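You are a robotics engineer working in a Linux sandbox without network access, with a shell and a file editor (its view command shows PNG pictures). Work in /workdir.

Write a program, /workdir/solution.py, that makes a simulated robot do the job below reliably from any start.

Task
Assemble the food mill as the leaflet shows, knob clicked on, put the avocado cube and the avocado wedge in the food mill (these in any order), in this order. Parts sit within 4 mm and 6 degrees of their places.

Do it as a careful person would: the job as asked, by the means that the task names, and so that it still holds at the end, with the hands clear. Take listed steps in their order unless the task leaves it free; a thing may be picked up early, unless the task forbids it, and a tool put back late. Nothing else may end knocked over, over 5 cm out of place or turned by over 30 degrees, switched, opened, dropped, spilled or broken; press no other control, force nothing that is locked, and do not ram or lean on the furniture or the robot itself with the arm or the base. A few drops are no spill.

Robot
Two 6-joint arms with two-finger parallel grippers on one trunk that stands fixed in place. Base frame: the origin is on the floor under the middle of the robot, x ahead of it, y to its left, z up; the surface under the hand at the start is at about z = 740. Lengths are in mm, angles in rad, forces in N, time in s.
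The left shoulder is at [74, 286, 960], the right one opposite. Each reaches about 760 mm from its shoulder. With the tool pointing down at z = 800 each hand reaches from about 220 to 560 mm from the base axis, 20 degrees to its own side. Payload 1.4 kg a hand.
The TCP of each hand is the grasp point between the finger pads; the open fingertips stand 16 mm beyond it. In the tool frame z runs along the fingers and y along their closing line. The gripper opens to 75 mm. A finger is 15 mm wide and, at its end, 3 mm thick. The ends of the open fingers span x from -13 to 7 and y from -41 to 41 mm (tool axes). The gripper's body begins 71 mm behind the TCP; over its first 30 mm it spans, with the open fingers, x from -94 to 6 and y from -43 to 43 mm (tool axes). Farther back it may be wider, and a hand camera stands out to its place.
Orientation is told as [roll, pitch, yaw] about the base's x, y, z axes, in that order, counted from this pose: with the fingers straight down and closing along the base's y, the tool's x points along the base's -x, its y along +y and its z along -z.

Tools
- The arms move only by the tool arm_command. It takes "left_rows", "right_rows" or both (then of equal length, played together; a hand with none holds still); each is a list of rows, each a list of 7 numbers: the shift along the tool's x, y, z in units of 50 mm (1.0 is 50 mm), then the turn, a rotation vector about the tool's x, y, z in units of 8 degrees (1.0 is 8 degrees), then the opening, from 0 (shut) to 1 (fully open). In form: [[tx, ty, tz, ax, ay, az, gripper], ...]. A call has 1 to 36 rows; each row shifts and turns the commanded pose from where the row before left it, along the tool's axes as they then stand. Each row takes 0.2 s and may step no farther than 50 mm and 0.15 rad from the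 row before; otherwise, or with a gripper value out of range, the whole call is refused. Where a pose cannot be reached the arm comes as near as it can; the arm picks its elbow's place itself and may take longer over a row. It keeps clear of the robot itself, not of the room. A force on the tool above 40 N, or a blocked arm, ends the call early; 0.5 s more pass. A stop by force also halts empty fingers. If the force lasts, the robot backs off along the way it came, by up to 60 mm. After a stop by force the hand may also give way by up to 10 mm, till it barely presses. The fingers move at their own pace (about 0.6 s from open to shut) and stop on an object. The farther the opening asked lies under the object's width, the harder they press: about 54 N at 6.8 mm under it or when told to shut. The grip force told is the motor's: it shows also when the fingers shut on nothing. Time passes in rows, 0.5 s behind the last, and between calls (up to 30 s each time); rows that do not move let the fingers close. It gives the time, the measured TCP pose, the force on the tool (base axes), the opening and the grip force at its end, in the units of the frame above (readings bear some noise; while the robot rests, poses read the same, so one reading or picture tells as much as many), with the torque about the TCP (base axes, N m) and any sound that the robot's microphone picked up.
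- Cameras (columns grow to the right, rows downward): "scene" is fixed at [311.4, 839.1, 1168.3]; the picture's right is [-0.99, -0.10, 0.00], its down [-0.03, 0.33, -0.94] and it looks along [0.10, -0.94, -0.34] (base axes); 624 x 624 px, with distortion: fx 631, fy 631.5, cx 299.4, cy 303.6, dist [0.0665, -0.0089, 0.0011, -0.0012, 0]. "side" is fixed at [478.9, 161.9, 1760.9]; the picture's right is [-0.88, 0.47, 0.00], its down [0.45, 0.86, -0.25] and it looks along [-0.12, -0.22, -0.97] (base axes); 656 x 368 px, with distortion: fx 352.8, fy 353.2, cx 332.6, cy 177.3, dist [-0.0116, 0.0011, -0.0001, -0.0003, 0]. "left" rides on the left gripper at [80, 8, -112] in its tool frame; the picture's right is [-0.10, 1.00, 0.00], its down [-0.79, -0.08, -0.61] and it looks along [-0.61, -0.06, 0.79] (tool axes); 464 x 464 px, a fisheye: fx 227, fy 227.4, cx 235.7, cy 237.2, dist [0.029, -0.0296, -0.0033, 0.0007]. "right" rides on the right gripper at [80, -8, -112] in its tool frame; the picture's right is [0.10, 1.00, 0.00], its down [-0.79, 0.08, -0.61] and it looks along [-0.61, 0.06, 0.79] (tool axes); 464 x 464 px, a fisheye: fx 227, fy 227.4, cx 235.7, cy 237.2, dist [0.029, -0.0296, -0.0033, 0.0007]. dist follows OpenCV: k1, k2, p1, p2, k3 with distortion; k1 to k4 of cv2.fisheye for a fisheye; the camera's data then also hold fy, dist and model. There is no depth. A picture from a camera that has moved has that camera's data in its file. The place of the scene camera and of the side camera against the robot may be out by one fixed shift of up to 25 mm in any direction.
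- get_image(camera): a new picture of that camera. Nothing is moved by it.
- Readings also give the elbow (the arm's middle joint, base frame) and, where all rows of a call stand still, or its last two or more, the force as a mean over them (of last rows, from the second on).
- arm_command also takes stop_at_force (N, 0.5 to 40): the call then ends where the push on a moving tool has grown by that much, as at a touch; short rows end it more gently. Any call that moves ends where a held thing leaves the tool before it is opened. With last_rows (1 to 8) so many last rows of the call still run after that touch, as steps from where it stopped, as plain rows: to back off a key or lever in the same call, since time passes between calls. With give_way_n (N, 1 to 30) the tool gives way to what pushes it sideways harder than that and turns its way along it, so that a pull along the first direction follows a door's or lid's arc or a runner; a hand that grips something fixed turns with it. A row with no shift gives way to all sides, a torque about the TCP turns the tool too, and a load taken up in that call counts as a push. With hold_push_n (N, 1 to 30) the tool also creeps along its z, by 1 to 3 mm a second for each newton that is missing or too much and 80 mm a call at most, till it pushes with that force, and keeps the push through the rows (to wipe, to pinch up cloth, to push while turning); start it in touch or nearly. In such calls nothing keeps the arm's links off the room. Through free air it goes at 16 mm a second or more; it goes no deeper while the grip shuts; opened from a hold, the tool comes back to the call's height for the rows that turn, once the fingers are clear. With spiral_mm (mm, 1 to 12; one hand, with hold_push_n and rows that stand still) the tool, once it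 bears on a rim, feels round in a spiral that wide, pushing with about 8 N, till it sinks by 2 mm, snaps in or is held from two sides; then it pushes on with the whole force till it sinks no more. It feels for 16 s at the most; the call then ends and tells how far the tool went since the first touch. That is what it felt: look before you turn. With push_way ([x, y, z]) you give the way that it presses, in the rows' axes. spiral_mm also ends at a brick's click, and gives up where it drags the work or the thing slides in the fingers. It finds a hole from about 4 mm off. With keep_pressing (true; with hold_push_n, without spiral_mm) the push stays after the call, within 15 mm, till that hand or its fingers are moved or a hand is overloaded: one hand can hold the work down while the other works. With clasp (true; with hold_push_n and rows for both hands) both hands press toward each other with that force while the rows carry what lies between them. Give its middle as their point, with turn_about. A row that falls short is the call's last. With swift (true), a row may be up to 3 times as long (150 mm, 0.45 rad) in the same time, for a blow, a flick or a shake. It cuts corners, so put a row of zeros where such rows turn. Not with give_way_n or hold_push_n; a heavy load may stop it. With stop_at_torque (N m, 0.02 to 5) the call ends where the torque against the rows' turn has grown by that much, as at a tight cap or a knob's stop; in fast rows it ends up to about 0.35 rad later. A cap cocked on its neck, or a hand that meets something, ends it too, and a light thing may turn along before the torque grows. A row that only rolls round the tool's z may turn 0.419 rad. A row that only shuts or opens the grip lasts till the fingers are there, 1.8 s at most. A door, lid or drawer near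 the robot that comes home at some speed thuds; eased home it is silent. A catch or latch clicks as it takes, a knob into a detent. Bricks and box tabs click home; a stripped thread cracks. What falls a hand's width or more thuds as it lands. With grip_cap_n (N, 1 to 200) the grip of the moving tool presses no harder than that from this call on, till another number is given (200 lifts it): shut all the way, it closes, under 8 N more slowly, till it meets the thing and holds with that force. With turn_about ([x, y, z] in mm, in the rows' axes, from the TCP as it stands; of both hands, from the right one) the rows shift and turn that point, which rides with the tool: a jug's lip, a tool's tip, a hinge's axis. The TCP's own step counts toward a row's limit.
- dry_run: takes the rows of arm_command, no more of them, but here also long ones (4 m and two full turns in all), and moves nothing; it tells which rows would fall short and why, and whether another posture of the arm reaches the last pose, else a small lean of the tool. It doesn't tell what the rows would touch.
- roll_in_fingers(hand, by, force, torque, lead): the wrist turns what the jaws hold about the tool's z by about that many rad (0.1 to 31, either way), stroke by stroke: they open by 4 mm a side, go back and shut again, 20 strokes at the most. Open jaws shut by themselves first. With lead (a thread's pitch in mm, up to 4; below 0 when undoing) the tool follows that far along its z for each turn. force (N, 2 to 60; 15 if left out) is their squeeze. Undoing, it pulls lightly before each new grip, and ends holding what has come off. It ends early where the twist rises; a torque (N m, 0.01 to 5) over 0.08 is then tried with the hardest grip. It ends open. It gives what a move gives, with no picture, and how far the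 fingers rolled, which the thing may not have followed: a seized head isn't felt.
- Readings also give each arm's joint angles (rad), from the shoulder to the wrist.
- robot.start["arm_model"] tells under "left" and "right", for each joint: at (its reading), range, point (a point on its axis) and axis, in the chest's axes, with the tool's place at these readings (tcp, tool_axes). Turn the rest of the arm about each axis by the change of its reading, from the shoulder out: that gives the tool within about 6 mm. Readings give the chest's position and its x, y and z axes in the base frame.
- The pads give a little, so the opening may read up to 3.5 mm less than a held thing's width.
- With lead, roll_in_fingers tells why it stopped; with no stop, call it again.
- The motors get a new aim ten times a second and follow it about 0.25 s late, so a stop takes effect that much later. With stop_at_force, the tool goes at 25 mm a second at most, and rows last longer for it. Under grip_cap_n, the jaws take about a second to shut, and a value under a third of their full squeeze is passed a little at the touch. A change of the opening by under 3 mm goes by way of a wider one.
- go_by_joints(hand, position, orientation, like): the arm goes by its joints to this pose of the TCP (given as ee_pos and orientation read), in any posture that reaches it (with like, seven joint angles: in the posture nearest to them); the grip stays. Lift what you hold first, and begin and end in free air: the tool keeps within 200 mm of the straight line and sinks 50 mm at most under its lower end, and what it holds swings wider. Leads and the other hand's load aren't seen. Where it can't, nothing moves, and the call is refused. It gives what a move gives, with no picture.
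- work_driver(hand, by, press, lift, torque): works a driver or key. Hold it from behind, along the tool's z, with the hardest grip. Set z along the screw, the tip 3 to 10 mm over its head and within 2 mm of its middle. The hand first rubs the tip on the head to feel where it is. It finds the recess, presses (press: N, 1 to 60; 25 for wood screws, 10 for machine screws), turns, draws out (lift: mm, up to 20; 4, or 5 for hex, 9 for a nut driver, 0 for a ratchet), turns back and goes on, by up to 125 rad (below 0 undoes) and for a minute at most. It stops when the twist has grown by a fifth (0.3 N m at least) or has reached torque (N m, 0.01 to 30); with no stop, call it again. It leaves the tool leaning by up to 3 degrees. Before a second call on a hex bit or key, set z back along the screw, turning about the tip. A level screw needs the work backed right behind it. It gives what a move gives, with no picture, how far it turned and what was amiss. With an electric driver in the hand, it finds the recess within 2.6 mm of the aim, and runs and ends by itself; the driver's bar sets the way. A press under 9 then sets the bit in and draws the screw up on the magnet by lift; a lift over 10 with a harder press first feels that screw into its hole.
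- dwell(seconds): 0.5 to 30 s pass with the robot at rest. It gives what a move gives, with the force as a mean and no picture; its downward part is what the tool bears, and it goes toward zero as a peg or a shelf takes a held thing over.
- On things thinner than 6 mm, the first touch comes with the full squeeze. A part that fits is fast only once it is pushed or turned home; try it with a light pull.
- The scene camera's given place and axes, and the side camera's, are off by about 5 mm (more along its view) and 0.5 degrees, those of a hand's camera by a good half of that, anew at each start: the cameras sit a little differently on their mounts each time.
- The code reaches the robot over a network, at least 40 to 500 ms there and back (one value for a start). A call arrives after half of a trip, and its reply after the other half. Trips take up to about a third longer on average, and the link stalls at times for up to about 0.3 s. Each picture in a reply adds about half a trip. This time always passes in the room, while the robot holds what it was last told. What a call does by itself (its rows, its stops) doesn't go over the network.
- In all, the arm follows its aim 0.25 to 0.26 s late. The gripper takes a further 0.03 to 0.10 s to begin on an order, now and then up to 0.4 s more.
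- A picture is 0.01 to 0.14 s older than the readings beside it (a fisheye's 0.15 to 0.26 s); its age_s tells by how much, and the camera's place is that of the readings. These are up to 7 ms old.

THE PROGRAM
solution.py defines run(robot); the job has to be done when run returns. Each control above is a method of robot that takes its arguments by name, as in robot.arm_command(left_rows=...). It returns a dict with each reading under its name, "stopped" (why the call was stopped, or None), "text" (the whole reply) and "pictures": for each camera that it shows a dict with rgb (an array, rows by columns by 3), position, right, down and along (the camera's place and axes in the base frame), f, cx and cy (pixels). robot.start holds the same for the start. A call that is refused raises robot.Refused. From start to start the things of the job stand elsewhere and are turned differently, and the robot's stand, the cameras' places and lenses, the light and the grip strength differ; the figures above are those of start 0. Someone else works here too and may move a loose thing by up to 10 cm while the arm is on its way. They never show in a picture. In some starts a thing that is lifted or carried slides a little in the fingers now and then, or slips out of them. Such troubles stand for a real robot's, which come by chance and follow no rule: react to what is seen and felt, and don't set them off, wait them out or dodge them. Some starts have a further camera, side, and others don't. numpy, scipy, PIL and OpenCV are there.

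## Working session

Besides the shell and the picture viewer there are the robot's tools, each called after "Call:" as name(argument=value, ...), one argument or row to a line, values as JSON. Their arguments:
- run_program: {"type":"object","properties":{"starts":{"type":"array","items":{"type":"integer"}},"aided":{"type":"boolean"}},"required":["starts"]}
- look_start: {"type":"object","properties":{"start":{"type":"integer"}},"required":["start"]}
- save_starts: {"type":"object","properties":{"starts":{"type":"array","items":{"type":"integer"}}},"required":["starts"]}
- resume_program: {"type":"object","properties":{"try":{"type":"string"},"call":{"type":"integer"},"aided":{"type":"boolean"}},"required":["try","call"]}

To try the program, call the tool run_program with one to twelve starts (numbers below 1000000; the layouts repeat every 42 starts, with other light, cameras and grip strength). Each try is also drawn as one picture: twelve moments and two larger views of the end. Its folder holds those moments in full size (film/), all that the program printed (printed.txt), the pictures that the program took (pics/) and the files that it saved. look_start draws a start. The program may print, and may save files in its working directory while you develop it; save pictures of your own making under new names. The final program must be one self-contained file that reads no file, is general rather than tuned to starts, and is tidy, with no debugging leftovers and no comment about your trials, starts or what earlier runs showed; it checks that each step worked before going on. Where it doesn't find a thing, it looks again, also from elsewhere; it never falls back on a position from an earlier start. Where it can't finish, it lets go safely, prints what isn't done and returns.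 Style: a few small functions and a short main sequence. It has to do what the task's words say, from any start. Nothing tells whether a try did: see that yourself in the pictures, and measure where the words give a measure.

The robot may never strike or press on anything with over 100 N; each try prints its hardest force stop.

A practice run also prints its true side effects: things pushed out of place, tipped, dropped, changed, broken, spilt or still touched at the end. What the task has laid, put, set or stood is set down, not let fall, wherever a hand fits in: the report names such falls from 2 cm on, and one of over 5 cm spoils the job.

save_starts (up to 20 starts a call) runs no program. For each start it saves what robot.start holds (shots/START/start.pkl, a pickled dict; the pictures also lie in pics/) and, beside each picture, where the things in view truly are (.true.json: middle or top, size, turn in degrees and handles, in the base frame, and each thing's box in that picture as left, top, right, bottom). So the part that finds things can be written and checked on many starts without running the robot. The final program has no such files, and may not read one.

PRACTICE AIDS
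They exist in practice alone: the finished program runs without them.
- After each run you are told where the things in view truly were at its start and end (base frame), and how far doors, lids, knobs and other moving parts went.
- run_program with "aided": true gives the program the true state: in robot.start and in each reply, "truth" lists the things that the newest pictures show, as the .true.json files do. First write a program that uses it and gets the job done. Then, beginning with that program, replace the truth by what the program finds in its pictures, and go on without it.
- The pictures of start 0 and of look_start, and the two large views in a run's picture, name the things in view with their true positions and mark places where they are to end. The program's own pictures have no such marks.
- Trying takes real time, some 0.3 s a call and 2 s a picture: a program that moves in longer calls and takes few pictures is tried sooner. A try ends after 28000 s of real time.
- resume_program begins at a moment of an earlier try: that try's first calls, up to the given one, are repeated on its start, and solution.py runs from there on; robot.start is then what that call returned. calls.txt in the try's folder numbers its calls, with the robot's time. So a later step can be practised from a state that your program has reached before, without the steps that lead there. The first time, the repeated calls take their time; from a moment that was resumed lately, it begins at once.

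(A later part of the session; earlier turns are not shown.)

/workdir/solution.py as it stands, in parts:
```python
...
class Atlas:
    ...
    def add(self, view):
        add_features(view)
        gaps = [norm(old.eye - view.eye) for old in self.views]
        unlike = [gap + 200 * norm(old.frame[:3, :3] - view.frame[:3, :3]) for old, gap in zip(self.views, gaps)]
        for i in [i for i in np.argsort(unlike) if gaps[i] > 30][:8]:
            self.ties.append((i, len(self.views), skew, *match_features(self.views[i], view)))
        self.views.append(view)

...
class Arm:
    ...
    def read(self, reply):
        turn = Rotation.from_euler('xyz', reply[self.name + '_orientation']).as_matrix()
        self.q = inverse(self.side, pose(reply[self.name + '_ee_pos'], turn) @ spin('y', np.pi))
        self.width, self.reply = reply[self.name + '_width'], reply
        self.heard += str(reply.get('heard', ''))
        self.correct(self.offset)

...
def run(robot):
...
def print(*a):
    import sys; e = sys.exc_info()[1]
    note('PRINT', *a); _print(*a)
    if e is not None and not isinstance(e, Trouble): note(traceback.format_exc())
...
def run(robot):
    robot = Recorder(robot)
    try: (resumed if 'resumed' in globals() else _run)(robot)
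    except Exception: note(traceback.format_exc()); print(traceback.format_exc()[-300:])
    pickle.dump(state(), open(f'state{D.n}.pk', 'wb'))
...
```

```bash
cd /workdir; cat src/j_look.py src/k_steps.py
```

```text
# ---------------------------------------------------------------- looking

SURVEY = [  # for the left hand: x, y, heading, pitch, roll
    (300, 330, 0, -10, 0), (290, 120, -20, -10, 0), (430, 0, -40, 20, 0), (545, 40, -25, 30, 0),
    (550, 140, -15, 30, -80), (540, 360, 10, 22, 0), (400, 290, 70, 20, 0), (380, 380, -80, 20, 0)]
SURVEY_SHIFTS = [0, 30, -20] * 4
FIRM, LEVEL, TILTED = np.array([[0.3, 0.3, 0.3, 0.1, 0.1, 0.5], [4, 4, 3, 0.1, 0.1, 6], [4, 4, 3, 6, 6, 6]])
HELD = np.array([2, 0.4, 2, 0.7, 4, 0.7])


def tour(arms, shift):
    """Pictures from all over the counter, one arm after the other."""
    views = []
    for arm in arms:
        for x, y, *angles in SURVEY:
            heading, pitch, roll = np.radians(angles)
            arm.travel(pointing([x, -arm.side * (y + shift), 945], -arm.side * heading, pitch) @ spin('z', arm.side * roll))
            views.append(arm.look(0.8))
        arm.park()
    return views


def learn_camera(arm, views):
    """Where an arm's camera truly sits, and the counter's colour in it."""
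    for view in views:
        mask_hands(view)
    arm.mount, arm.wood, arm.sight = find_mount(views[2:6]), wood_tone(views), views[0]
    for view in views:
        view.correct(view.error)
        mask_hands(view, (view.tool, view.width))


def survey(arms, shift):
    """Look the counter over with the free hands. The first time, this also tells how far the joints are from their readings."""
    views, new = tour([arm for arm in arms if not arm.load], shift), [] if ATLAS.views else arms
    for arm in new:
        learn_camera(arm, [view for view in views if view.arm is arm])
    ATLAS.extend(views)
    for arm in new:
        arm.usual_offset = np.median([view.error for view in views if view.arm is arm], 0)
    return Volume(views)


def mill_parts():
    return [BASIN] + [step.thing for step in STEPS if step.done and step.base]


def locate_mill(volume):
    """Find the basin, or the hopper on it; what is in there has moved along."""
    placed = [BASIN] + [step.thing for step in STEPS if step.done]
    mark, frames = placed[:2][-1], [thing.frame for thing in placed]
    before = mark.frame
    for thing in THINGS:
        thing.frame = None
    found = find(mark, volume, [36 * (mark is HOPPER)], [before] * (before is not None))
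    for thing, frame in zip(placed, frames):
        thing.frame = frame if found is None else found if thing is mark else found @ inv(before) @ frame


def shows_in_hopper(thing, views):
    """Whether the views show avocado in the hopper besides any put there before. If so, this piece is taken to lie there."""
    places = DISC.frame[:3, 3] + grid(*[np.arange(-58, 59, 2)] * 2, [20])
    known = cKDTree(skins(step.thing for step in STEPS if step.done and not step.base)[:, :2])
    places = places[(norm(places - DISC.frame[:3, 3], axis=1) < 60) & (known.query(places[:, :2])[0] > 7)]
    seen = np.array([visible(view, places, depth_picture(view, skins(mill_parts()))) for view in views])
    green = np.array([sample(colours(view)[..., GREEN], view.project(places)) for view in views])
    places = places[np.sum(seen * green, 0) > 0.5 * seen.sum(0)]
    if len(places) < 40:
        return False
    across = np.linalg.eigh(np.cov(places[:, :2].T))[1][:, 0]
    thing.frame = pose(places.mean(0) - 12 * UP) @ spin('z', azimuth(across))
    return True


def locate(volume, holding):
    """Find the mill and, unless a hand is busy holding, all loose things. What doesn't show is left where it was last seen."""
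    before = {thing: thing.frame for thing in THINGS}
    locate_mill(volume)
    for thing in [thing for thing in THINGS if thing.frame is None and not holding]:
        hints = [before[thing]] * (before[thing] is not None)
        hints += [seat(step, azimuth(hint[:3, 0])) for hint in hints for step in STEPS if step.thing is thing and step.base in mill_parts()]
        floors = [0, 4, 12] * 2 + [42] * (STEPS[0].done and thing not in (CUBE, WEDGE))
        thing.frame = find(thing, volume, floors if thing.size < 70 else [0] + [36] * bool(hints), hints)
    step = next_step()
    if not step.base and step.thing.frame is None and not holding:
        step.done = shows_in_hopper(step.thing, volume.views)
    for thing in THINGS:
        if thing.frame is None and before[thing] is not None and (holding or thing.missed_at(before[thing]) < 2):
            thing.frame = before[thing]
        if thing.frame is None and thing not in (DISH, BOARD):
            raise Trouble(f'the {thing.name} is not in sight')
    if not holding:
        orient_knob(volume.views)
        CLUTTER.skin, CLUTTER.brink = clutter(volume, skins(THINGS)), counter_grid(3)[~volume.counter]


def cover(view, *but):
    """Points on all that may hide something in a view: the things and the other hand."""
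    other = view.arm.other
    hand = np.vstack([finger_skins(other.width, 1.2), block([-94, -45, -100], [6, 45, -62])])
    return np.vstack([obstacles(CLUTTER, *but), apply(other.tool, hand)])


def in_sight(thing, view):
    """Whether the other things leave a fair part of this one free in a view."""
    points = apply(thing.frame, thing.skin)
    free, whole = (visible(view, points, depth_picture(view, others)).sum() for others in (cover(view, thing), points[:0]))
    return free > 0.3 * whole


def best_move(things, views, moves, doubt=0.003):
    """The one of these moves that puts the things' outlines on the views' edges best; each mm costs this doubt."""
    centre = things[0].centre
    drift = norm(apply(moves, centre[None])[:, 0] - centre, axis=1) + norm(six(moves)[:, 3:], axis=1) / 2
    score = -doubt * len(views) * drift
    for view in views:
        depth, outlines = depth_picture(view, cover(view)), []
        for thing in things:
            points, ways, edges = np.hsplit(thing.outline(view, thing.frame), 3)
            outlines.append(np.hstack([apply(thing.frame, points), ways @ thing.frame[:3, :3].T, edges]))
        outline = np.vstack(outlines)
        outline = outline[visible(view, outline[:, :3], depth)]
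        if len(outline) > 10:
            score += edge_score(view, moves, outline[::len(outline) // 150 + 1])
    return moves[score.argmax()]


def shifts(way, reach):
    """Moves across a direction, up to this distance."""
    return pose(grid(*[np.arange(-reach, reach + 0.1, 1.5)] * 2) @ np.linalg.svd(way[None])[2][1:])


def anchor(views):
    """Learn from the surroundings in these views where their hands truly are."""
    ATLAS.extend(views)
    for view in views:
        view.arm.correct(view.error)


def relocate(view, move):
    """Take it that a view's hand truly is where this move brings it."""
    view.correct(inverse(view.arm.side, move @ view.tool) - view.q)
    view.arm.correct(view.error)


def observe(spreads, views, first=0):
    """Fit things, each with how far it may be off, and the views to each other; a held thing is off in the tool's axes.
    Gives the share of each thing's outline that showed where it should, in the views from first on."""
    things, count = list(spreads), len(spreads)
    holders = {view.arm.load: j for j, view in enumerate(views)}
    pivots = [views[holders[thing]].tool @ pose(PAD) if thing in holders else pose(thing.centre) for thing in things]
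    centre, starts = things[0].centre, [inv(pivot) @ thing.frame for pivot, thing in zip(pivots, things)]

    def drift(x, j):
        return about(centre, nudge(x[..., 6 * (count + j):][..., :6]))

    def moved(x, i):
        frame = pivots[i] @ nudge(x[..., 6 * i:6 * i + 6]) @ starts[i]
        return drift(x, holders[things[i]]) @ frame if things[i] in holders else frame

    spread = np.r_[np.ravel(list(spreads.values())), np.outer([view.play for view in views], [1, 1, 1, 0.12, 0.12, 0.12]).ravel()]
    x, hits, counts = fit(things, views, lambda x, i, j: inv(drift(x, j)) @ moved(x, i), spread, (5, 4, 3, 2, 1.5),
                          [cover(view, *things) for view in views])
    for j, view in enumerate(views):
        relocate(view, drift(x, j))
    for i, thing in enumerate(things):
        thing.frame = moved(x, i)
        if thing in holders:
            arm = views[holders[thing]].arm
            arm.hold = inv(arm.tool) @ thing.frame
    return dict(zip(things, (hits[:, first:].sum(1) + 1.5) / (counts[:, first:].sum(1) + 5)))
# ---------------------------------------------------------------- handling

def squared(grip):
    """A skew grip as it is once the closing fingers have turned the piece."""
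    skew = wrap(4 * azimuth(grip[:3, 1])) / 4
    return spin('z', -skew) @ grip


def home_in(thing, arm, views):
    """Look at a thing on the way down to it, and add the view to these. If it is hidden, go by its neighbours."""
    view = arm.look()
    if not views:
        anchor([view])
    if in_sight(thing, view):
        if not views:
            thing.frame = best_move([thing], [view], shifts(thing.centre - view.eye, 15)) @ thing.frame
        views.append(view)
        if observe({thing: LEVEL if level(thing.frame) else TILTED}, views, -1)[thing] < 0.3 - 0.08 * len(views):
            raise Trouble(f'the {thing.name} is not where it was')
        view.play = 0.6
    elif not views:
        view.play = 2
        observe({part: 0 * FIRM for part in sorted(BIG_PARTS, key=lambda part: norm(part.centre - thing.centre))}, [view])


def pick(step, arm, grip):
    thing, views = step.thing, []
    arm.opening = step.opening
    if not arm.approach(thing.frame @ grip, step.clear + 45):
        return
    step.doubt[int(arm.side > 0)] += gap(grip, step.poses)[1] < 25
    for heights in ([step.clear + 20, step.clear], [8, 0], []):
        home_in(thing, arm, views)
        for height in heights:
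            arm.shift(lifted(thing.frame @ grip, height))
    arm.set_fingers(0, step.force)
    if not step.widths[0] < arm.width < step.widths[1]:
        let_go(arm, step, step.opening)
        raise Trouble(f'the fingers missed the {thing.name}')
    hold = nudge(six(inv(arm.tool) @ thing.frame @ grip) * [1, 0, 1, 0, 1, 0]) @ inv(grip if step.base else squared(grip))
    if thing is KNOB:
        before = KNOB.frame
        orient_knob(views)
        hold = hold @ inv(before) @ KNOB.frame
    arm.load, arm.hold = thing, hold
    rest = thing.frame
    for _ in range(3):
        arm.shift(lifted(arm.tool, 10))
    if thing in (HOPPER, DISC) and has_slid(arm):
        put_down(arm, step, rest, rest)


def has_slid(arm):
    """Whether the held thing has slid too far in the fingers to be carried on."""
    view, before = arm.look(), arm.hold
    arm.hold = inv(arm.tool) @ best_move([arm.load], [view], slides(arm), 0.005) @ arm.load.frame
    return norm(apply(arm.hold @ inv(before), np.array([PAD])) - PAD) > 7.5


def let_go(arm, step, opening):
    arm.load = None
    arm.set_fingers(opening)
    top = lifted(arm.tool, step.clear + 15)
    arm.shift(lifted(arm.tool, 12))
    arm.shift(top)


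def bring_to(arm, goal, height):
    """Move the held thing to a height over its goal; gives how far above that it stays."""
    return arm.shift(lifted(goal, height) @ inv(arm.hold))


def put_down(arm, step, goal, settled):
    for height in (25, 12, 5, 1, -3, -6, -9):
        if bring_to(arm, goal, height) > 2.5 and height < 5:
            break
    let_go(arm, step, arm.width + SPARE)
    step.thing.frame = settled
    arm.park()


def set_aside(arm, step, goal, settled):
    if arm.approach(goal @ inv(arm.hold), 40):
        put_down(arm, step, goal, settled)


def post_watcher(arm, spot, tools):
    """Bring the other hand's camera to where it sees this one's work from the side, if there is such a place."""
    other = arm.other
    for view in viewpoints(other, spot, tools):
        aims = other.route(view)
        room = arm_gap(other.side, forward(other.side, inverse(other.side, aims) + other.offset), tools)
        if room.min() > 15 and other.can_follow(aims):
            return other.send(aims)


def slides(arm):
    """The moves by which a held thing may have slid between the pads. A small outline shows only large turns."""
    reach, step = (18, 100 / arm.load.size) if arm.load in BIG_PARTS else (9, 15)
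    x, z, turn = grid(*[np.arange(-reach, reach + 1, 1.5)] * 2, step * np.arange(-8, 9)).T
    pivot = arm.tool @ pose(PAD)
    return pivot @ pose(np.c_[x, 0 * x, z]) @ spin('y', np.radians(turn)) @ inv(pivot)


def register(step, arm, views, wide):
    thing, mill = step.thing, mill_parts()
    before = mill[-1].centre
    if wide:
        anchor(views)
        move = best_move(mill, views, shifts(UP, 9))
        for part in mill:
            part.frame = move @ part.frame
        thing.frame = best_move([thing], views, slides(arm), 0.01) @ thing.frame
    spread = HELD * (1 if wide else 0.4) * [1, 1, 1, 1, min(1, (thing.size / 60) ** 1.5), 1]
    shares = observe({thing: spread, **{part: FIRM * wide for part in mill}}, views)
    if wide and shares[mill[:2][-1]] < 0.22:
        raise Trouble('the mill is not where it was')
    step.goal = seat(step, azimuth(step.goal[:3, 0])) if step.base else pose(mill[-1].centre - before) @ step.goal
    return np.array([shares[thing], shares[mill[:2][-1]]])


def watch(step, arm, wide=False):
    """Bring what is known of the held thing, the mill and both hands' places up to date, searching widely or not.
    Gives how well the thing and the mill show."""
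    return register(step, arm, [arm.look(2 if wide else 1), arm.other.look(1.5 if wide else 0.3)], wide)


def align(arm, step):
    """Come down until the held thing is just over its way in."""
    shown, posed = watch(step, arm, True), hooked if step.thing is HOPPER else np.asarray
    for attempt in range(4):
        for heights in ([25, 14], [8, 4]):
            for height in heights:
                bring_to(arm, posed(step.goal), step.entry + height)
            if (watch(step, arm) < shown - 0.15).any():  # something has slid
                shown = watch(step, arm, True)
        if norm((step.thing.frame - posed(step.goal))[:2, 3]) < step.tolerance * (1 + attempt / 3):
            return
        bring_to(arm, posed(step.goal), step.entry + 40)
    raise Trouble(f'the {step.thing.name} does not come over its place')


def hook_in(arm, goal):
    """Dip the hopper's far side into the basin, slide it up to the wall there, which centres it, and lower the handle."""
    for tilt, back, height in [(15, 6, 6), (15, 6, 0), (12, 0, -1), (7, -2, -1), (2, -2.5, -1), (0, -2.5, -3)]:
        bring_to(arm, hooked(goal, tilt, back), height)


def lower(arm, step):
    """Come down until the held thing is at its goal or bears on something; gives its height over the goal."""
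    if step.thing is HOPPER:
        hook_in(arm, step.goal)
    else:
        for height in np.linspace(step.entry + 4, -2, int(step.entry / 12) + 4)[1:]:
            if bring_to(arm, step.goal, height) > 5:
                break
    watch(step, arm)
    return (step.thing.frame - step.goal)[2, 3]


def click(arm):
    """Press on the knob, harder and harder, until it snaps."""
    start = arm.aim
    with contextlib.suppress(Trouble):
        for _ in range(4):
            if 'snap' not in arm.heard:
                arm.push(np.outer([0.5, 1, 1, 1], -4 * UP))
    arm.send(slide(arm.aim, start, np.linspace(0.2, 1, 5)))


def seat_part(arm, step):
    arm.heard = ''
    for _ in range(3):
        align(arm, step)
        height = lower(arm, step)
        if step.thing is KNOB and height < 8:
            click(arm)
        if 'snap' in arm.heard if step.thing is KNOB else height < (4 if step.base else 20):
            return
        bring_to(arm, step.goal, step.entry + 40)
    if step.thing is KNOB:  # its hole may be at the other end
        arm.hold = arm.hold @ KNOB_FLIP
    raise Trouble(f'the {step.thing.name} does not go home')


def sits(step, views):
    """Whether a part shows in its seat."""
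    share = observe({step.thing: TILTED / 2, **{part: 0 * FIRM for part in mill_parts()}}, views)[step.thing]
    if step.thing is HOPPER:  # the basin may have given way to it
        BASIN.frame = pose([*HOPPER.frame[:2, 3], BASIN.frame[2, 3]])
    return bool(share > 0.12 and np.abs(step.thing.frame - seat(step, 0))[:3, 3].max() < 4.5 and norm(step.thing.frame[2, :2]) * step.thing.size < 5)


def insert(arm, step, goal):
    tools = lifted(goal @ inv(arm.hold), np.linspace(0, step.entry + 40, 4))
    if not arm.approach(tools[0], step.entry + 40):
        return
    post_watcher(arm, goal[:3, 3] + step.entry * UP, tools)
    step.goal = goal
    seat_part(arm, step)
    step.done = step.thing is KNOB
    let_go(arm, step, arm.width + SPARE)
    if step.base and not step.done:
        step.done = sits(step, [arm.look(2), arm.other.look(0.3)])
    arm.other.park()
    arm.park()
    if not step.base:
        nearer = arm if arm.side * goal[1, 3] < 0 else arm.other
        nearer.travel(overhead(nearer, step.thing.centre))
        step.done = shows_in_hopper(step.thing, [nearer.look()])
        nearer.park()
    if not step.done:
        raise Trouble(f'the {step.thing.name} is not in its place')


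def advance(arms, step):
    """Pick a thing up, or bring it as far as it can go in its present grip."""
    holder = next((arm for arm in arms if arm.load), None)
    if holder:
        goals = choose_goal(arms, holder, step)
        (insert if len(goals) == 1 else set_aside)(holder, step, *goals)
    else:
        step.thing.misses.append(step.thing.frame)
        pick(step, *choose_grip(arms, step))
        step.thing.misses.pop()


def make_room(arms):
    """Before the mill grows, move the things that it would shut in."""
    for step in [step for step in STEPS[1:] if not STEPS[0].done for _ in range(6)]:
        loads = [arm.load for arm in arms if arm.load]
        if step.thing in loads or not loads and shut_in(arms, step):
            advance(arms, step)


def do(arms, step):
    """Bring a thing to its place, putting it down and gripping it anew on the way if need be."""
    for _ in range(12):
        if step.done:
            return
        advance(arms, step)
    raise Trouble(f'the {step.thing.name} does not come into a good grip')


def clear_away(arms):
    for arm in sorted(arms, key=lambda arm: arm.side * arm.tool[1, 3]):
        arm.restart()


def give_up(arms):
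    """Put down what is still held, and take the hands away."""
    clear_away(arms)
    for arm in arms * 4:
        for step in [step for step in STEPS if step.thing is arm.load]:
            rests = resting_poses(step.thing)
            set_aside(arm, step, *rests[hold_costs([arm], step, inv(arm.hold)[None], rests[:, 0], 60).argmin()])


def run(robot):
    arms = [Arm(robot, 'left'), Arm(robot, 'right')]
    arms[0].other, arms[1].other = arms[1], arms[0]
    mishaps = Trouble, robot.Refused, ValueError, IndexError, cv2.error
    for shift in SURVEY_SHIFTS:
        try:
            clear_away(arms)
            locate(survey(arms, shift), any(arm.load for arm in arms))
            make_room(arms)
            for step in STEPS:
                do(arms, step)
            return print('The mill is assembled and both pieces of avocado are in it.')
        except mishaps as trouble:
            print(f'Trouble: {trouble}.')
    print('Not done:', ', '.join(step.thing.name for step in STEPS if not step.done))
    with contextlib.suppress(*mishaps):
        give_up(arms)
```

```bash
cd /workdir; cat build.py; cat dbg.py; cat sm.sh res.sh lg.sh; grep -n SLID runs/037_start*/log.txt; ls runs/037_start31; which pyflakes pylint ruff flake8; python3 -c "import pyflakes" 
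```

```text
import glob,sys
s='\n\n'.join(open(f).read().rstrip()+'\n' for f in sorted(glob.glob('/workdir/src/*.py')))
if len(sys.argv)==1: s=''.join(l for l in s.splitlines(True) if not l.rstrip().endswith('# dev'))
for f in sys.argv[1:]: s+='\n\n'+open(f).read()
open('/workdir/solution.py','w').write(s);print(len(s.splitlines()),'lines')
# development harness: recording, overlays, state for resuming
import glob, pickle, time, traceback, os, json, functools
np.set_printoptions(precision=1, suppress=True, linewidth=200)
ORDER = [BASIN, HOPPER, DISH, BOARD, DISC, PADDLE, WEDGE, CUBE, KNOB, SPRING]
NAMES = dict(zip([t.name for t in ORDER], ['yellow pudding basin', 'mill hopper', 'blue tasting dish', 'oak peg board', 'sieve disc', 'crank paddle', 'avocado wedge', 'avocado cube', 'lock knob', 'coil spring']))
LOG = open('log.txt', 'w', buffering=1)
_print = print
def note(*a): _print(f'[{D.n} {D.t:.0f}s]', *a, file=LOG)
class D: cur = None; n = 0; t = 0; truth = {}; k = 0; arms = []
class Recorder:
    def __init__(s, robot): s.robot, s.start, s.Refused = robot, robot.start, robot.Refused; s.f = open('rec.pk', 'wb')
    def __getattr__(s, name):
        if name.startswith('__'): raise AttributeError(name)
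        def call(**k):
            r = getattr(s.robot, name)(**k); D.n += 1; D.t = r.get('t', D.t)
            for t in r.get('truth') or []:
                o = D.truth.get(t['name']); D.truth[t['name']] = t
                if o and not any(NAMES[a.load.name] == t['name'] for a in D.arms if a.load) and t['name'] != 'food mill' and norm(np.subtract(t['centre'], o['centre'])) > 5 and (t['name'] != D.cur or norm(np.subtract(t['centre'], o['centre'])) > 25):
                    note('MOVED', t['name'], np.subtract(t['centre'], o['centre']))
                if any(NAMES[a.load.name] == t['name'] for a in D.arms if a.load): t['held'] = 1
            if r.get('stopped'): note('STOPPED', r['stopped'])
            for l in r.get('text', '').split('\n') if name == 'arm_command' else []:
                if l.split(':')[0].replace('right_', '').replace('left_', '') not in ('t', 'ee_pos', 'orientation', 'wrist_force', 'torque', 'width', 'finger_force', 'joint angles', 'elbow', 'chest position', 'chest axes', 'mean force', 'truth', '', 'stops so far') and 'joints allow' not in l: note('TEXT', l[:300])
            if name == 'dry_run' and 'short' in r['text']: note('DRY', r['text'][:120])
            pickle.dump((D.n, name, k, {a: b for a, b in r.items() if a != 'pictures'}), s.f); s.f.flush()
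            return r
        return call
def tr(th):
    t = D.truth.get(NAMES[th.name]); b = D.truth.get(NAMES['basin'])
    return f"T{np.array(t['centre'])} y{t['yaw']:.0f} t{t['tilt']}" if t else ''
def tiltof(F): return np.degrees(np.arccos(np.clip(F[2, 2], -1, 1)))
def draw(view, items, size=400, pad=14, text='', focus=None):
    Dp = depth_picture(view, np.vstack([apply(f, s.skin) for s, f in items]))
    P = [apply(f, s.outline(view, f, 2.0)[:, :3]) for s, f in items]
    A = view.project(apply(items[0][1], items[0][0].skin[::5]))
    P = [view.project(p[visible(view, p, Dp)]) for p in P]
    c = (A.min(0) + A.max(0)) / 2; r = min(232, max(45, (A.max(0) - A.min(0)).max() / 2 + pad)); k = size / 2 / r
    M = np.array([[k, 0, size / 2 - k * c[0]], [0, k, size / 2 - k * c[1]]])
    im = cv2.warpAffine(view.rgb, M, (size, size), flags=cv2.INTER_CUBIC)
    for p, col in zip(P, [(0, 255, 0), (0, 80, 255), (255, 0, 255), (0, 255, 255), (255, 255, 0), (255, 0, 0), (255, 255, 255)] * 3):
        for u in p @ M[:, :2].T + M[:, 2]: cv2.circle(im, (int(u[0] * 4), int(u[1] * 4)), 3, col, -1, cv2.LINE_AA, 2)
    cv2.putText(im, text, (3, 14), 0, 0.5, (0, 255, 255), 1)
    return im
_fit = fit
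def fit(shapes, views, place, *a, **k):
    out = _fit(shapes, views, place, *a, **k); D.last = (shapes, views, place, out); return out
def packview(v): return {**{k: x for k, x in v.__dict__.items() if k in ('width', 'play', 'q', 'error', 'frame', 'eye', 'tool', 'focal', 'centre', 'lens')}, 'arm': v.arm.name, 'rgb': cv2.imencode('.png', v.rgb)[1], 'clear': cv2.imencode('.png', v.clear)[1]}
def state():
    return dict(n=D.n, done=[s.done for s in STEPS], frames=[t.frame for t in ORDER], clutter=CLUTTER.skin.astype(np.float32), brink=getattr(CLUTTER, 'brink', np.zeros((1, 3)))[::3].astype(np.float32), arms=[{k: (v.name if k == 'load' and v else v) for k, v in a.__dict__.items() if k not in ('robot', 'other', 'reply', 'sight')} | {'sight': packview(a.sight) if hasattr(a, 'sight') else None} for a in D.arms])
def unpack(d, arms):
    v = View.__new__(View); v.__dict__.update(d); v.arm = arms[d['arm'] == 'right']; v.rgb = cv2.imdecode(d['rgb'], -1); v.clear = cv2.imdecode(d['clear'], -1); return v
def restore(S, arms):
    for t, f in zip(ORDER, S['frames']): t.frame = f
    for s, d in zip(STEPS, S.get('done', [])): s.done = d
    if 'clutter' in S: CLUTTER.skin = S['clutter']
    CLUTTER.brink = S.get('brink', np.zeros((1, 3)))
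    for a, d in zip(arms, S['arms']):
        a.__dict__.update(d); a.load = next((t for t in THINGS if t.name == d['load']), None); a.sight = d.get('sight') and unpack(d['sight'], arms)
_observe = observe
def observe(spreads, views, *a, **k):
    before = {t: t.frame for t in spreads}; D.k += 1; tb = [v.tool[:3, 3] for v in views]
    pickle.dump((dict(state(), clutter=np.zeros((1, 3)), brink=np.zeros((1, 3))), {t.name: s for t, s in spreads.items()}, [packview(v) for v in views], dict(D.truth)), open(f'o{D.k:03d}.pk', 'wb'))
    out = _observe(spreads, views, *a, **k); shapes, vs, place, (x, hits, counts) = D.last
    cv2.imwrite(f'o{D.k:03d}.jpg', np.hstack([draw(v, [(s, s.frame) for i, s in enumerate(shapes)], text=f'{D.k} {v.arm.name}') for j, v in list(enumerate(vs))[-2:]])[..., ::-1])
    th = shapes[0]; rel = th.frame[:3, 3] - (DISC.frame[:3, 3] if DISC in shapes[1:] else shapes[-1].frame[:3, 3])
    note(f'o{D.k}', th.name, 'moved', th.centre - apply(before[th], th.middle[None])[0], 'drift', *[v.tool[:3, 3] - t for v, t in zip(views, tb) if v.play], f'tilt{tiltof(th.frame):.1f}', f'rel{rel}' if len(shapes) > 1 else f'z{th.frame[2, 3]:.1f}', ' '.join(f'{s.name[:3]}' + '/'.join(f'{h / (c + 1e-9):.2f}({c:.0f})' for h, c in zip(hits[i], counts[i])) for i, s in enumerate(shapes[:1] + shapes[1:]) if i == 0 or i == len(shapes) - 1), tr(th))
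    return out
def traced(f, show):
    @functools.wraps(f)
    def g(*a, **k):
        out = f(*a, **k); m = show(out, *a, **k)
        if m: note(m)
        return out
    return g
def force(a): return np.array(a.reply.get(a.name + '_mean force', a.reply[a.name + '_wrist_force']))
#(Arm.settle, lambda o, a, t, *x, **k: f'  settle {a.tool[:3, 3] - t[:3, 3]} {gap(a.tool, t)[1]:.1f}deg F{force(a)}')
Arm.shift = traced(Arm.shift, lambda o, a, t, *x, **k: f'    shift {a.tool[:3, 3] - t[:3, 3]} z{a.tool[2, 3]:.1f} lag{forward(a.side, a.q)[:3, 3] - a.aim[:3, 3]} F{force(a)} w{a.width}')
Arm.travel = traced(Arm.travel, lambda o, a, t, *x, **k: f'  travel {a.name} {t[:3, 3]} off {a.tool[:3, 3] - t[:3, 3]} {gap(a.tool, t)[1]:.1f}deg' if norm(a.tool[:3, 3] - t[:3, 3]) > 9 or a.load else '')
Arm.set_fingers = traced(Arm.set_fingers, lambda o, a, *x, **k: f"  fingers {a.width} {a.reply[a.name + '_finger_force']}N")
def desc(side, tool): return f"h{np.degrees(azimuth(-tool[:3, 0])):.0f} p{np.degrees(np.arctan2(-tool[2, 0], -tool[2, 2])):.0f} q{inverse(side, tool)}"
choose_grip = traced(choose_grip, lambda o, arms, st: f'GRIP {st.thing.name} {o[0].name} {desc(o[0].side, st.thing.frame @ o[1])} {plan.cost:.1f}')
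choose_goal = traced(choose_goal, lambda o, arms, a, st: f'GOAL {"mill" if len(o) == 1 else "rest"} {o[0][:3, 3]} {desc(a.side, o[0] @ inv(a.hold))} {plan.cost:.1f}')
sits = traced(sits, lambda o, st, v: f'SITS {o} {(st.thing.frame - seat(st, 0))[:3, 3]}')
shows_in_hopper = traced(shows_in_hopper, lambda o, *x: f'GREEN {o} {x[0].frame is not None and x[0].centre} {tr(x[0])}')
lower = traced(lower, lambda o, *x: f'LOWER {o:.1f}')
find = traced(find, lambda o, t, *x: f'  find {t.name} {find.share:.2f} ' + ('NONE ' if o is None else f'{apply(o, t.middle[None])[0]} t{tiltof(o):.0f} ') + tr(t))
orient_knob = traced(orient_knob, lambda o, v: f'  knob tilt {tiltof(KNOB.frame):.0f} {1e5 * hole_contrast(KNOB.frame, v):.2f} {1e5 * hole_contrast(KNOB.frame @ KNOB_FLIP, v):.2f}')
def print(*a):
    import sys; e = sys.exc_info()[1]
    note('PRINT', *a); _print(*a)
    if e is not None and not isinstance(e, Trouble): note(traceback.format_exc())
best_move = traced(best_move, lambda o, th, *x: f'  best_move {th[0].name} {apply(o, th[0].centre[None])[0] - th[0].centre} {norm(six(o)[3:]):.0f}deg')
_init = Arm.__init__
def init(a, *x): _init(a, *x); D.arms.append(a)
Arm.__init__ = init
_do = do
def do(arms, step):
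    if not step.done: pickle.dump(state(), open(f'state{D.n}.pk', 'wb')); note('==== DO', step.thing.name); D.cur = NAMES[step.thing.name]
    return _do(arms, step)
_sih = shows_in_hopper
def shows_in_hopper(thing, views):
    pickle.dump((state(), [packview(v) for v in views], dict(D.truth)), open(f'green{D.n}.pk', 'wb')); return _sih(thing, views)
_locate = locate
def locate(volume, *a):
    pickle.dump((state(), [packview(v) for v in volume.views], dict(D.truth)), open(f'survey{D.n}.pk', 'wb')); return _locate(volume, *a)
_run = run
SURVEY_SHIFTS = SURVEY_SHIFTS[:7]
Arm.approach = traced(Arm.approach, lambda o, a, t, h: f'  approach {o} {a.name} {t[:3, 3]} off {a.tool[:3, 3] - lifted(t, h)[:3, 3]} trunk {trunk_gap(t):.0f}')
post_watcher = traced(post_watcher, lambda o, a, spot, tools: f'WATCHER {a.other.tool[:3, 3]} q{a.other.q} room {arm_gap(-a.side, a.other.tool[None], tools)[0]:.0f}')
def run(robot):
    robot = Recorder(robot)
    try: (resumed if 'resumed' in globals() else _run)(robot)
    except Exception: note(traceback.format_exc()); print(traceback.format_exc()[-300:])
    pickle.dump(state(), open(f'state{D.n}.pk', 'wb'))
def revive(robot, path):
    arms = [Arm.__new__(Arm), Arm.__new__(Arm)]; S = pickle.load(open('/workdir/runs/' + path, 'rb')); restore(S, arms); D.n = S['n']; D.arms = arms
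    for a, o in zip(arms, arms[::-1]): a.robot, a.other = robot, o
    r = robot.dwell(seconds=0.5)
    for f in sorted(glob.glob(os.path.dirname('/workdir/runs/' + path) + '/survey*.pk'), key=lambda f: int(f.split('survey')[1][:-3]))[:1]:
        ATLAS.views = [unpack(v, arms) for v in pickle.load(open(f, 'rb'))[1]]
        for v in ATLAS.views: add_features(v); add_grain(v)
    for a in arms: a.read(r)
    return arms
has_slid = traced(has_slid, lambda o, a: f'SLID {o}')
#!/bin/bash
# sm.sh RUN... : short summary
for r in "$@"; do for d in runs/${r}*; do echo "## $d"; W=${W:-130} ./lg.sh $(basename $d) | grep -E 'GRIP|SLID True|GOAL rest|SITS|LOWER|GREEN|PRINT|TEXT|STOP|DRY|Error|NONE|MOVED' | sed -E 's/ q\[[^]]*\]//; s/ [0-9]+s\]/]/' | awk '/GRIP|PRINT/{printf "\n"} {printf "%s ", $0}' ; echo; done; done
#!/bin/bash
# res.sh RUN N first last
cat > r1.py <<F
def resumed(robot):
    arms = revive(robot, '$1/state$2.pk')
    for step in STEPS[$3:$4]:
        do(arms, step)
F
python3 build.py dbg.py r1.py
#!/bin/bash
# lg.sh RUN [from] [to] : condensed log between call numbers
awk -v a=${2:-0} -v b=${3:-99999} '{n=substr($1,2)+0} $1!~/^\[/ || (n>=a && n<=b)' runs/$1/log.txt | sed 's/  */ /g; s/\[ /[/g' | cut -c1-${W:-200}
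runs/037_start14/log.txt:32:[58 147s] SLID False
runs/037_start14/log.txt:76:[103 227s] SLID False
runs/037_start31/log.txt:32:[58 145s] SLID False
runs/037_start31/log.txt:97:[150 366s] SLID False
runs/037_start35/log.txt:32:[58 141s] SLID False
runs/037_start35/log.txt:76:[103 217s] SLID False
runs/037_start39/log.txt:32:[58 148s] SLID False
runs/037_start39/log.txt:76:[103 229s] SLID False
calls.txt
film
film.png
green380.pk
green428.pk
log.txt
o001.jpg
o001.pk
o002.jpg
o002.pk
o003.jpg
o003.pk
o004.jpg
o004.pk
o005.jpg
o005.pk
o006.jpg
o006.pk
o007.jpg
o007.pk
o008.jpg
o008.pk
o009.jpg
o009.pk
o010.jpg
o010.pk
o011.jpg
o011.pk
o012.jpg
o012.pk
o013.jpg
o013.pk
o014.jpg
o014.pk
o015.jpg
o015.pk
o016.jpg
o016.pk
o017.jpg
o017.pk
o018.jpg
o018.pk
o019.jpg
o019.pk
o020.jpg
o020.pk
o021.jpg
o021.pk
o022.jpg
o022.pk
o023.jpg
o023.pk
o024.jpg
o024.pk
o025.jpg
o025.pk
o026.jpg
o026.pk
o027.jpg
o027.pk
o028.jpg
o028.pk
o029.jpg
o029.pk
o030.jpg
o030.pk
o031.jpg
o031.pk
o032.jpg
o032.pk
o033.jpg
o033.pk
o034.jpg
o034.pk
o035.jpg
o035.pk
o036.jpg
o036.pk
o037.jpg
o037.pk
o038.jpg
o038.pk
o039.jpg
o039.pk
o040.jpg
o040.pk
o041.jpg
o041.pk
o042.jpg
o042.pk
o043.jpg
o043.pk
o044.jpg
o044.pk
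o045.jpg
o045.pk
o046.jpg
o046.pk
o047.jpg
o047.pk
o048.jpg
o048.pk
o049.jpg
o049.pk
o050.jpg
o050.pk
o051.jpg
o051.pk
o052.jpg
o052.pk
o053.jpg
o053.pk
o054.jpg
o054.pk
o055.jpg
o055.pk
o056.jpg
o056.pk
o057.jpg
o057.pk
o058.jpg
o058.pk
o059.jpg
o059.pk
o060.jpg
o060.pk
pics
printed.txt
rec.pk
solution.py
state136.pk
state188.pk
state246.pk
state293.pk
state334.pk
state382.pk
state430.pk
state44.pk
state89.pk
survey136.pk
survey44.pkwhich: no pyflakes in (/usr/local/sbin:/usr/local/bin:/usr/sbin:/usr/bin:/sbin:/bin)
which: no pylint in (/usr/local/sbin:/usr/local/bin:/usr/sbin:/usr/bin:/sbin:/bin)
which: no ruff in (/usr/local/sbin:/usr/local/bin:/usr/sbin:/usr/bin:/sbin:/bin)
which: no flake8 in (/usr/local/sbin:/usr/local/bin:/usr/sbin:/usr/bin:/sbin:/bin)
Traceback (most recent call last):
  File "<string>", line 1, in <module>
    import pyflakes
ModuleNotFoundError: No module named 'pyflakes'
```

```bash
cd /workdir; cp -r src src_old9; python3 - <<'E'
p='src/a_base.py'
s=open(p).read()
doc='''"""Assembles the food mill (hopper, disc, paddle, spring, knob) on its basin and puts both pieces of avocado in it.

The hand cameras first survey the counter; what their pictures share tells how far the joints are from their readings.
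Each thing is found by its colours and placed by fitting its shape to the pictures' edges. One hand carries it while the
other hand's camera watches from the side. Each step is checked, and after any trouble the counter is surveyed anew.
The main sequence is run(), at the end of the file. Lengths are in mm.
"""
'''
assert s.startswith('import contextlib')
open(p,'w').write(doc+s)
E
python3 build.py; python3 - <<'E'
import ast,re
src=open('/workdir/solution.py').read()
t=ast.parse(src)
names=set()
for n in ast.walk(t):
    if isinstance(n,(ast.FunctionDef,ast.ClassDef)): names.add(n.name)
    if isinstance(n,ast.Name) and isinstance(n.ctx,ast.Store): names.add(n.id)
    if isinstance(n,ast.Attribute) and isinstance(n.ctx,ast.Store): names.add(n.attr)
    if isinstance(n,ast.arg): names.add(n.arg)
loads={n.id for n in ast.walk(t) if isinstance(n,ast.Name) and isinstance(n.ctx,ast.Load)}|{n.attr for n in ast.walk(t) if isinstance(n,ast.Attribute) and isinstance(n.ctx,ast.Load)}
print(sorted(names-loads))
print(max(map(len,src.splitlines())), sum(len(l)>130 for l in src.splitlines()))
print([l for l in src.splitlines() if re.search(r'dev\b|truth|open\(|pickle|start \d|trial',l)])
E
```

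```text
1718 lines
['_']
169 26
[]
```

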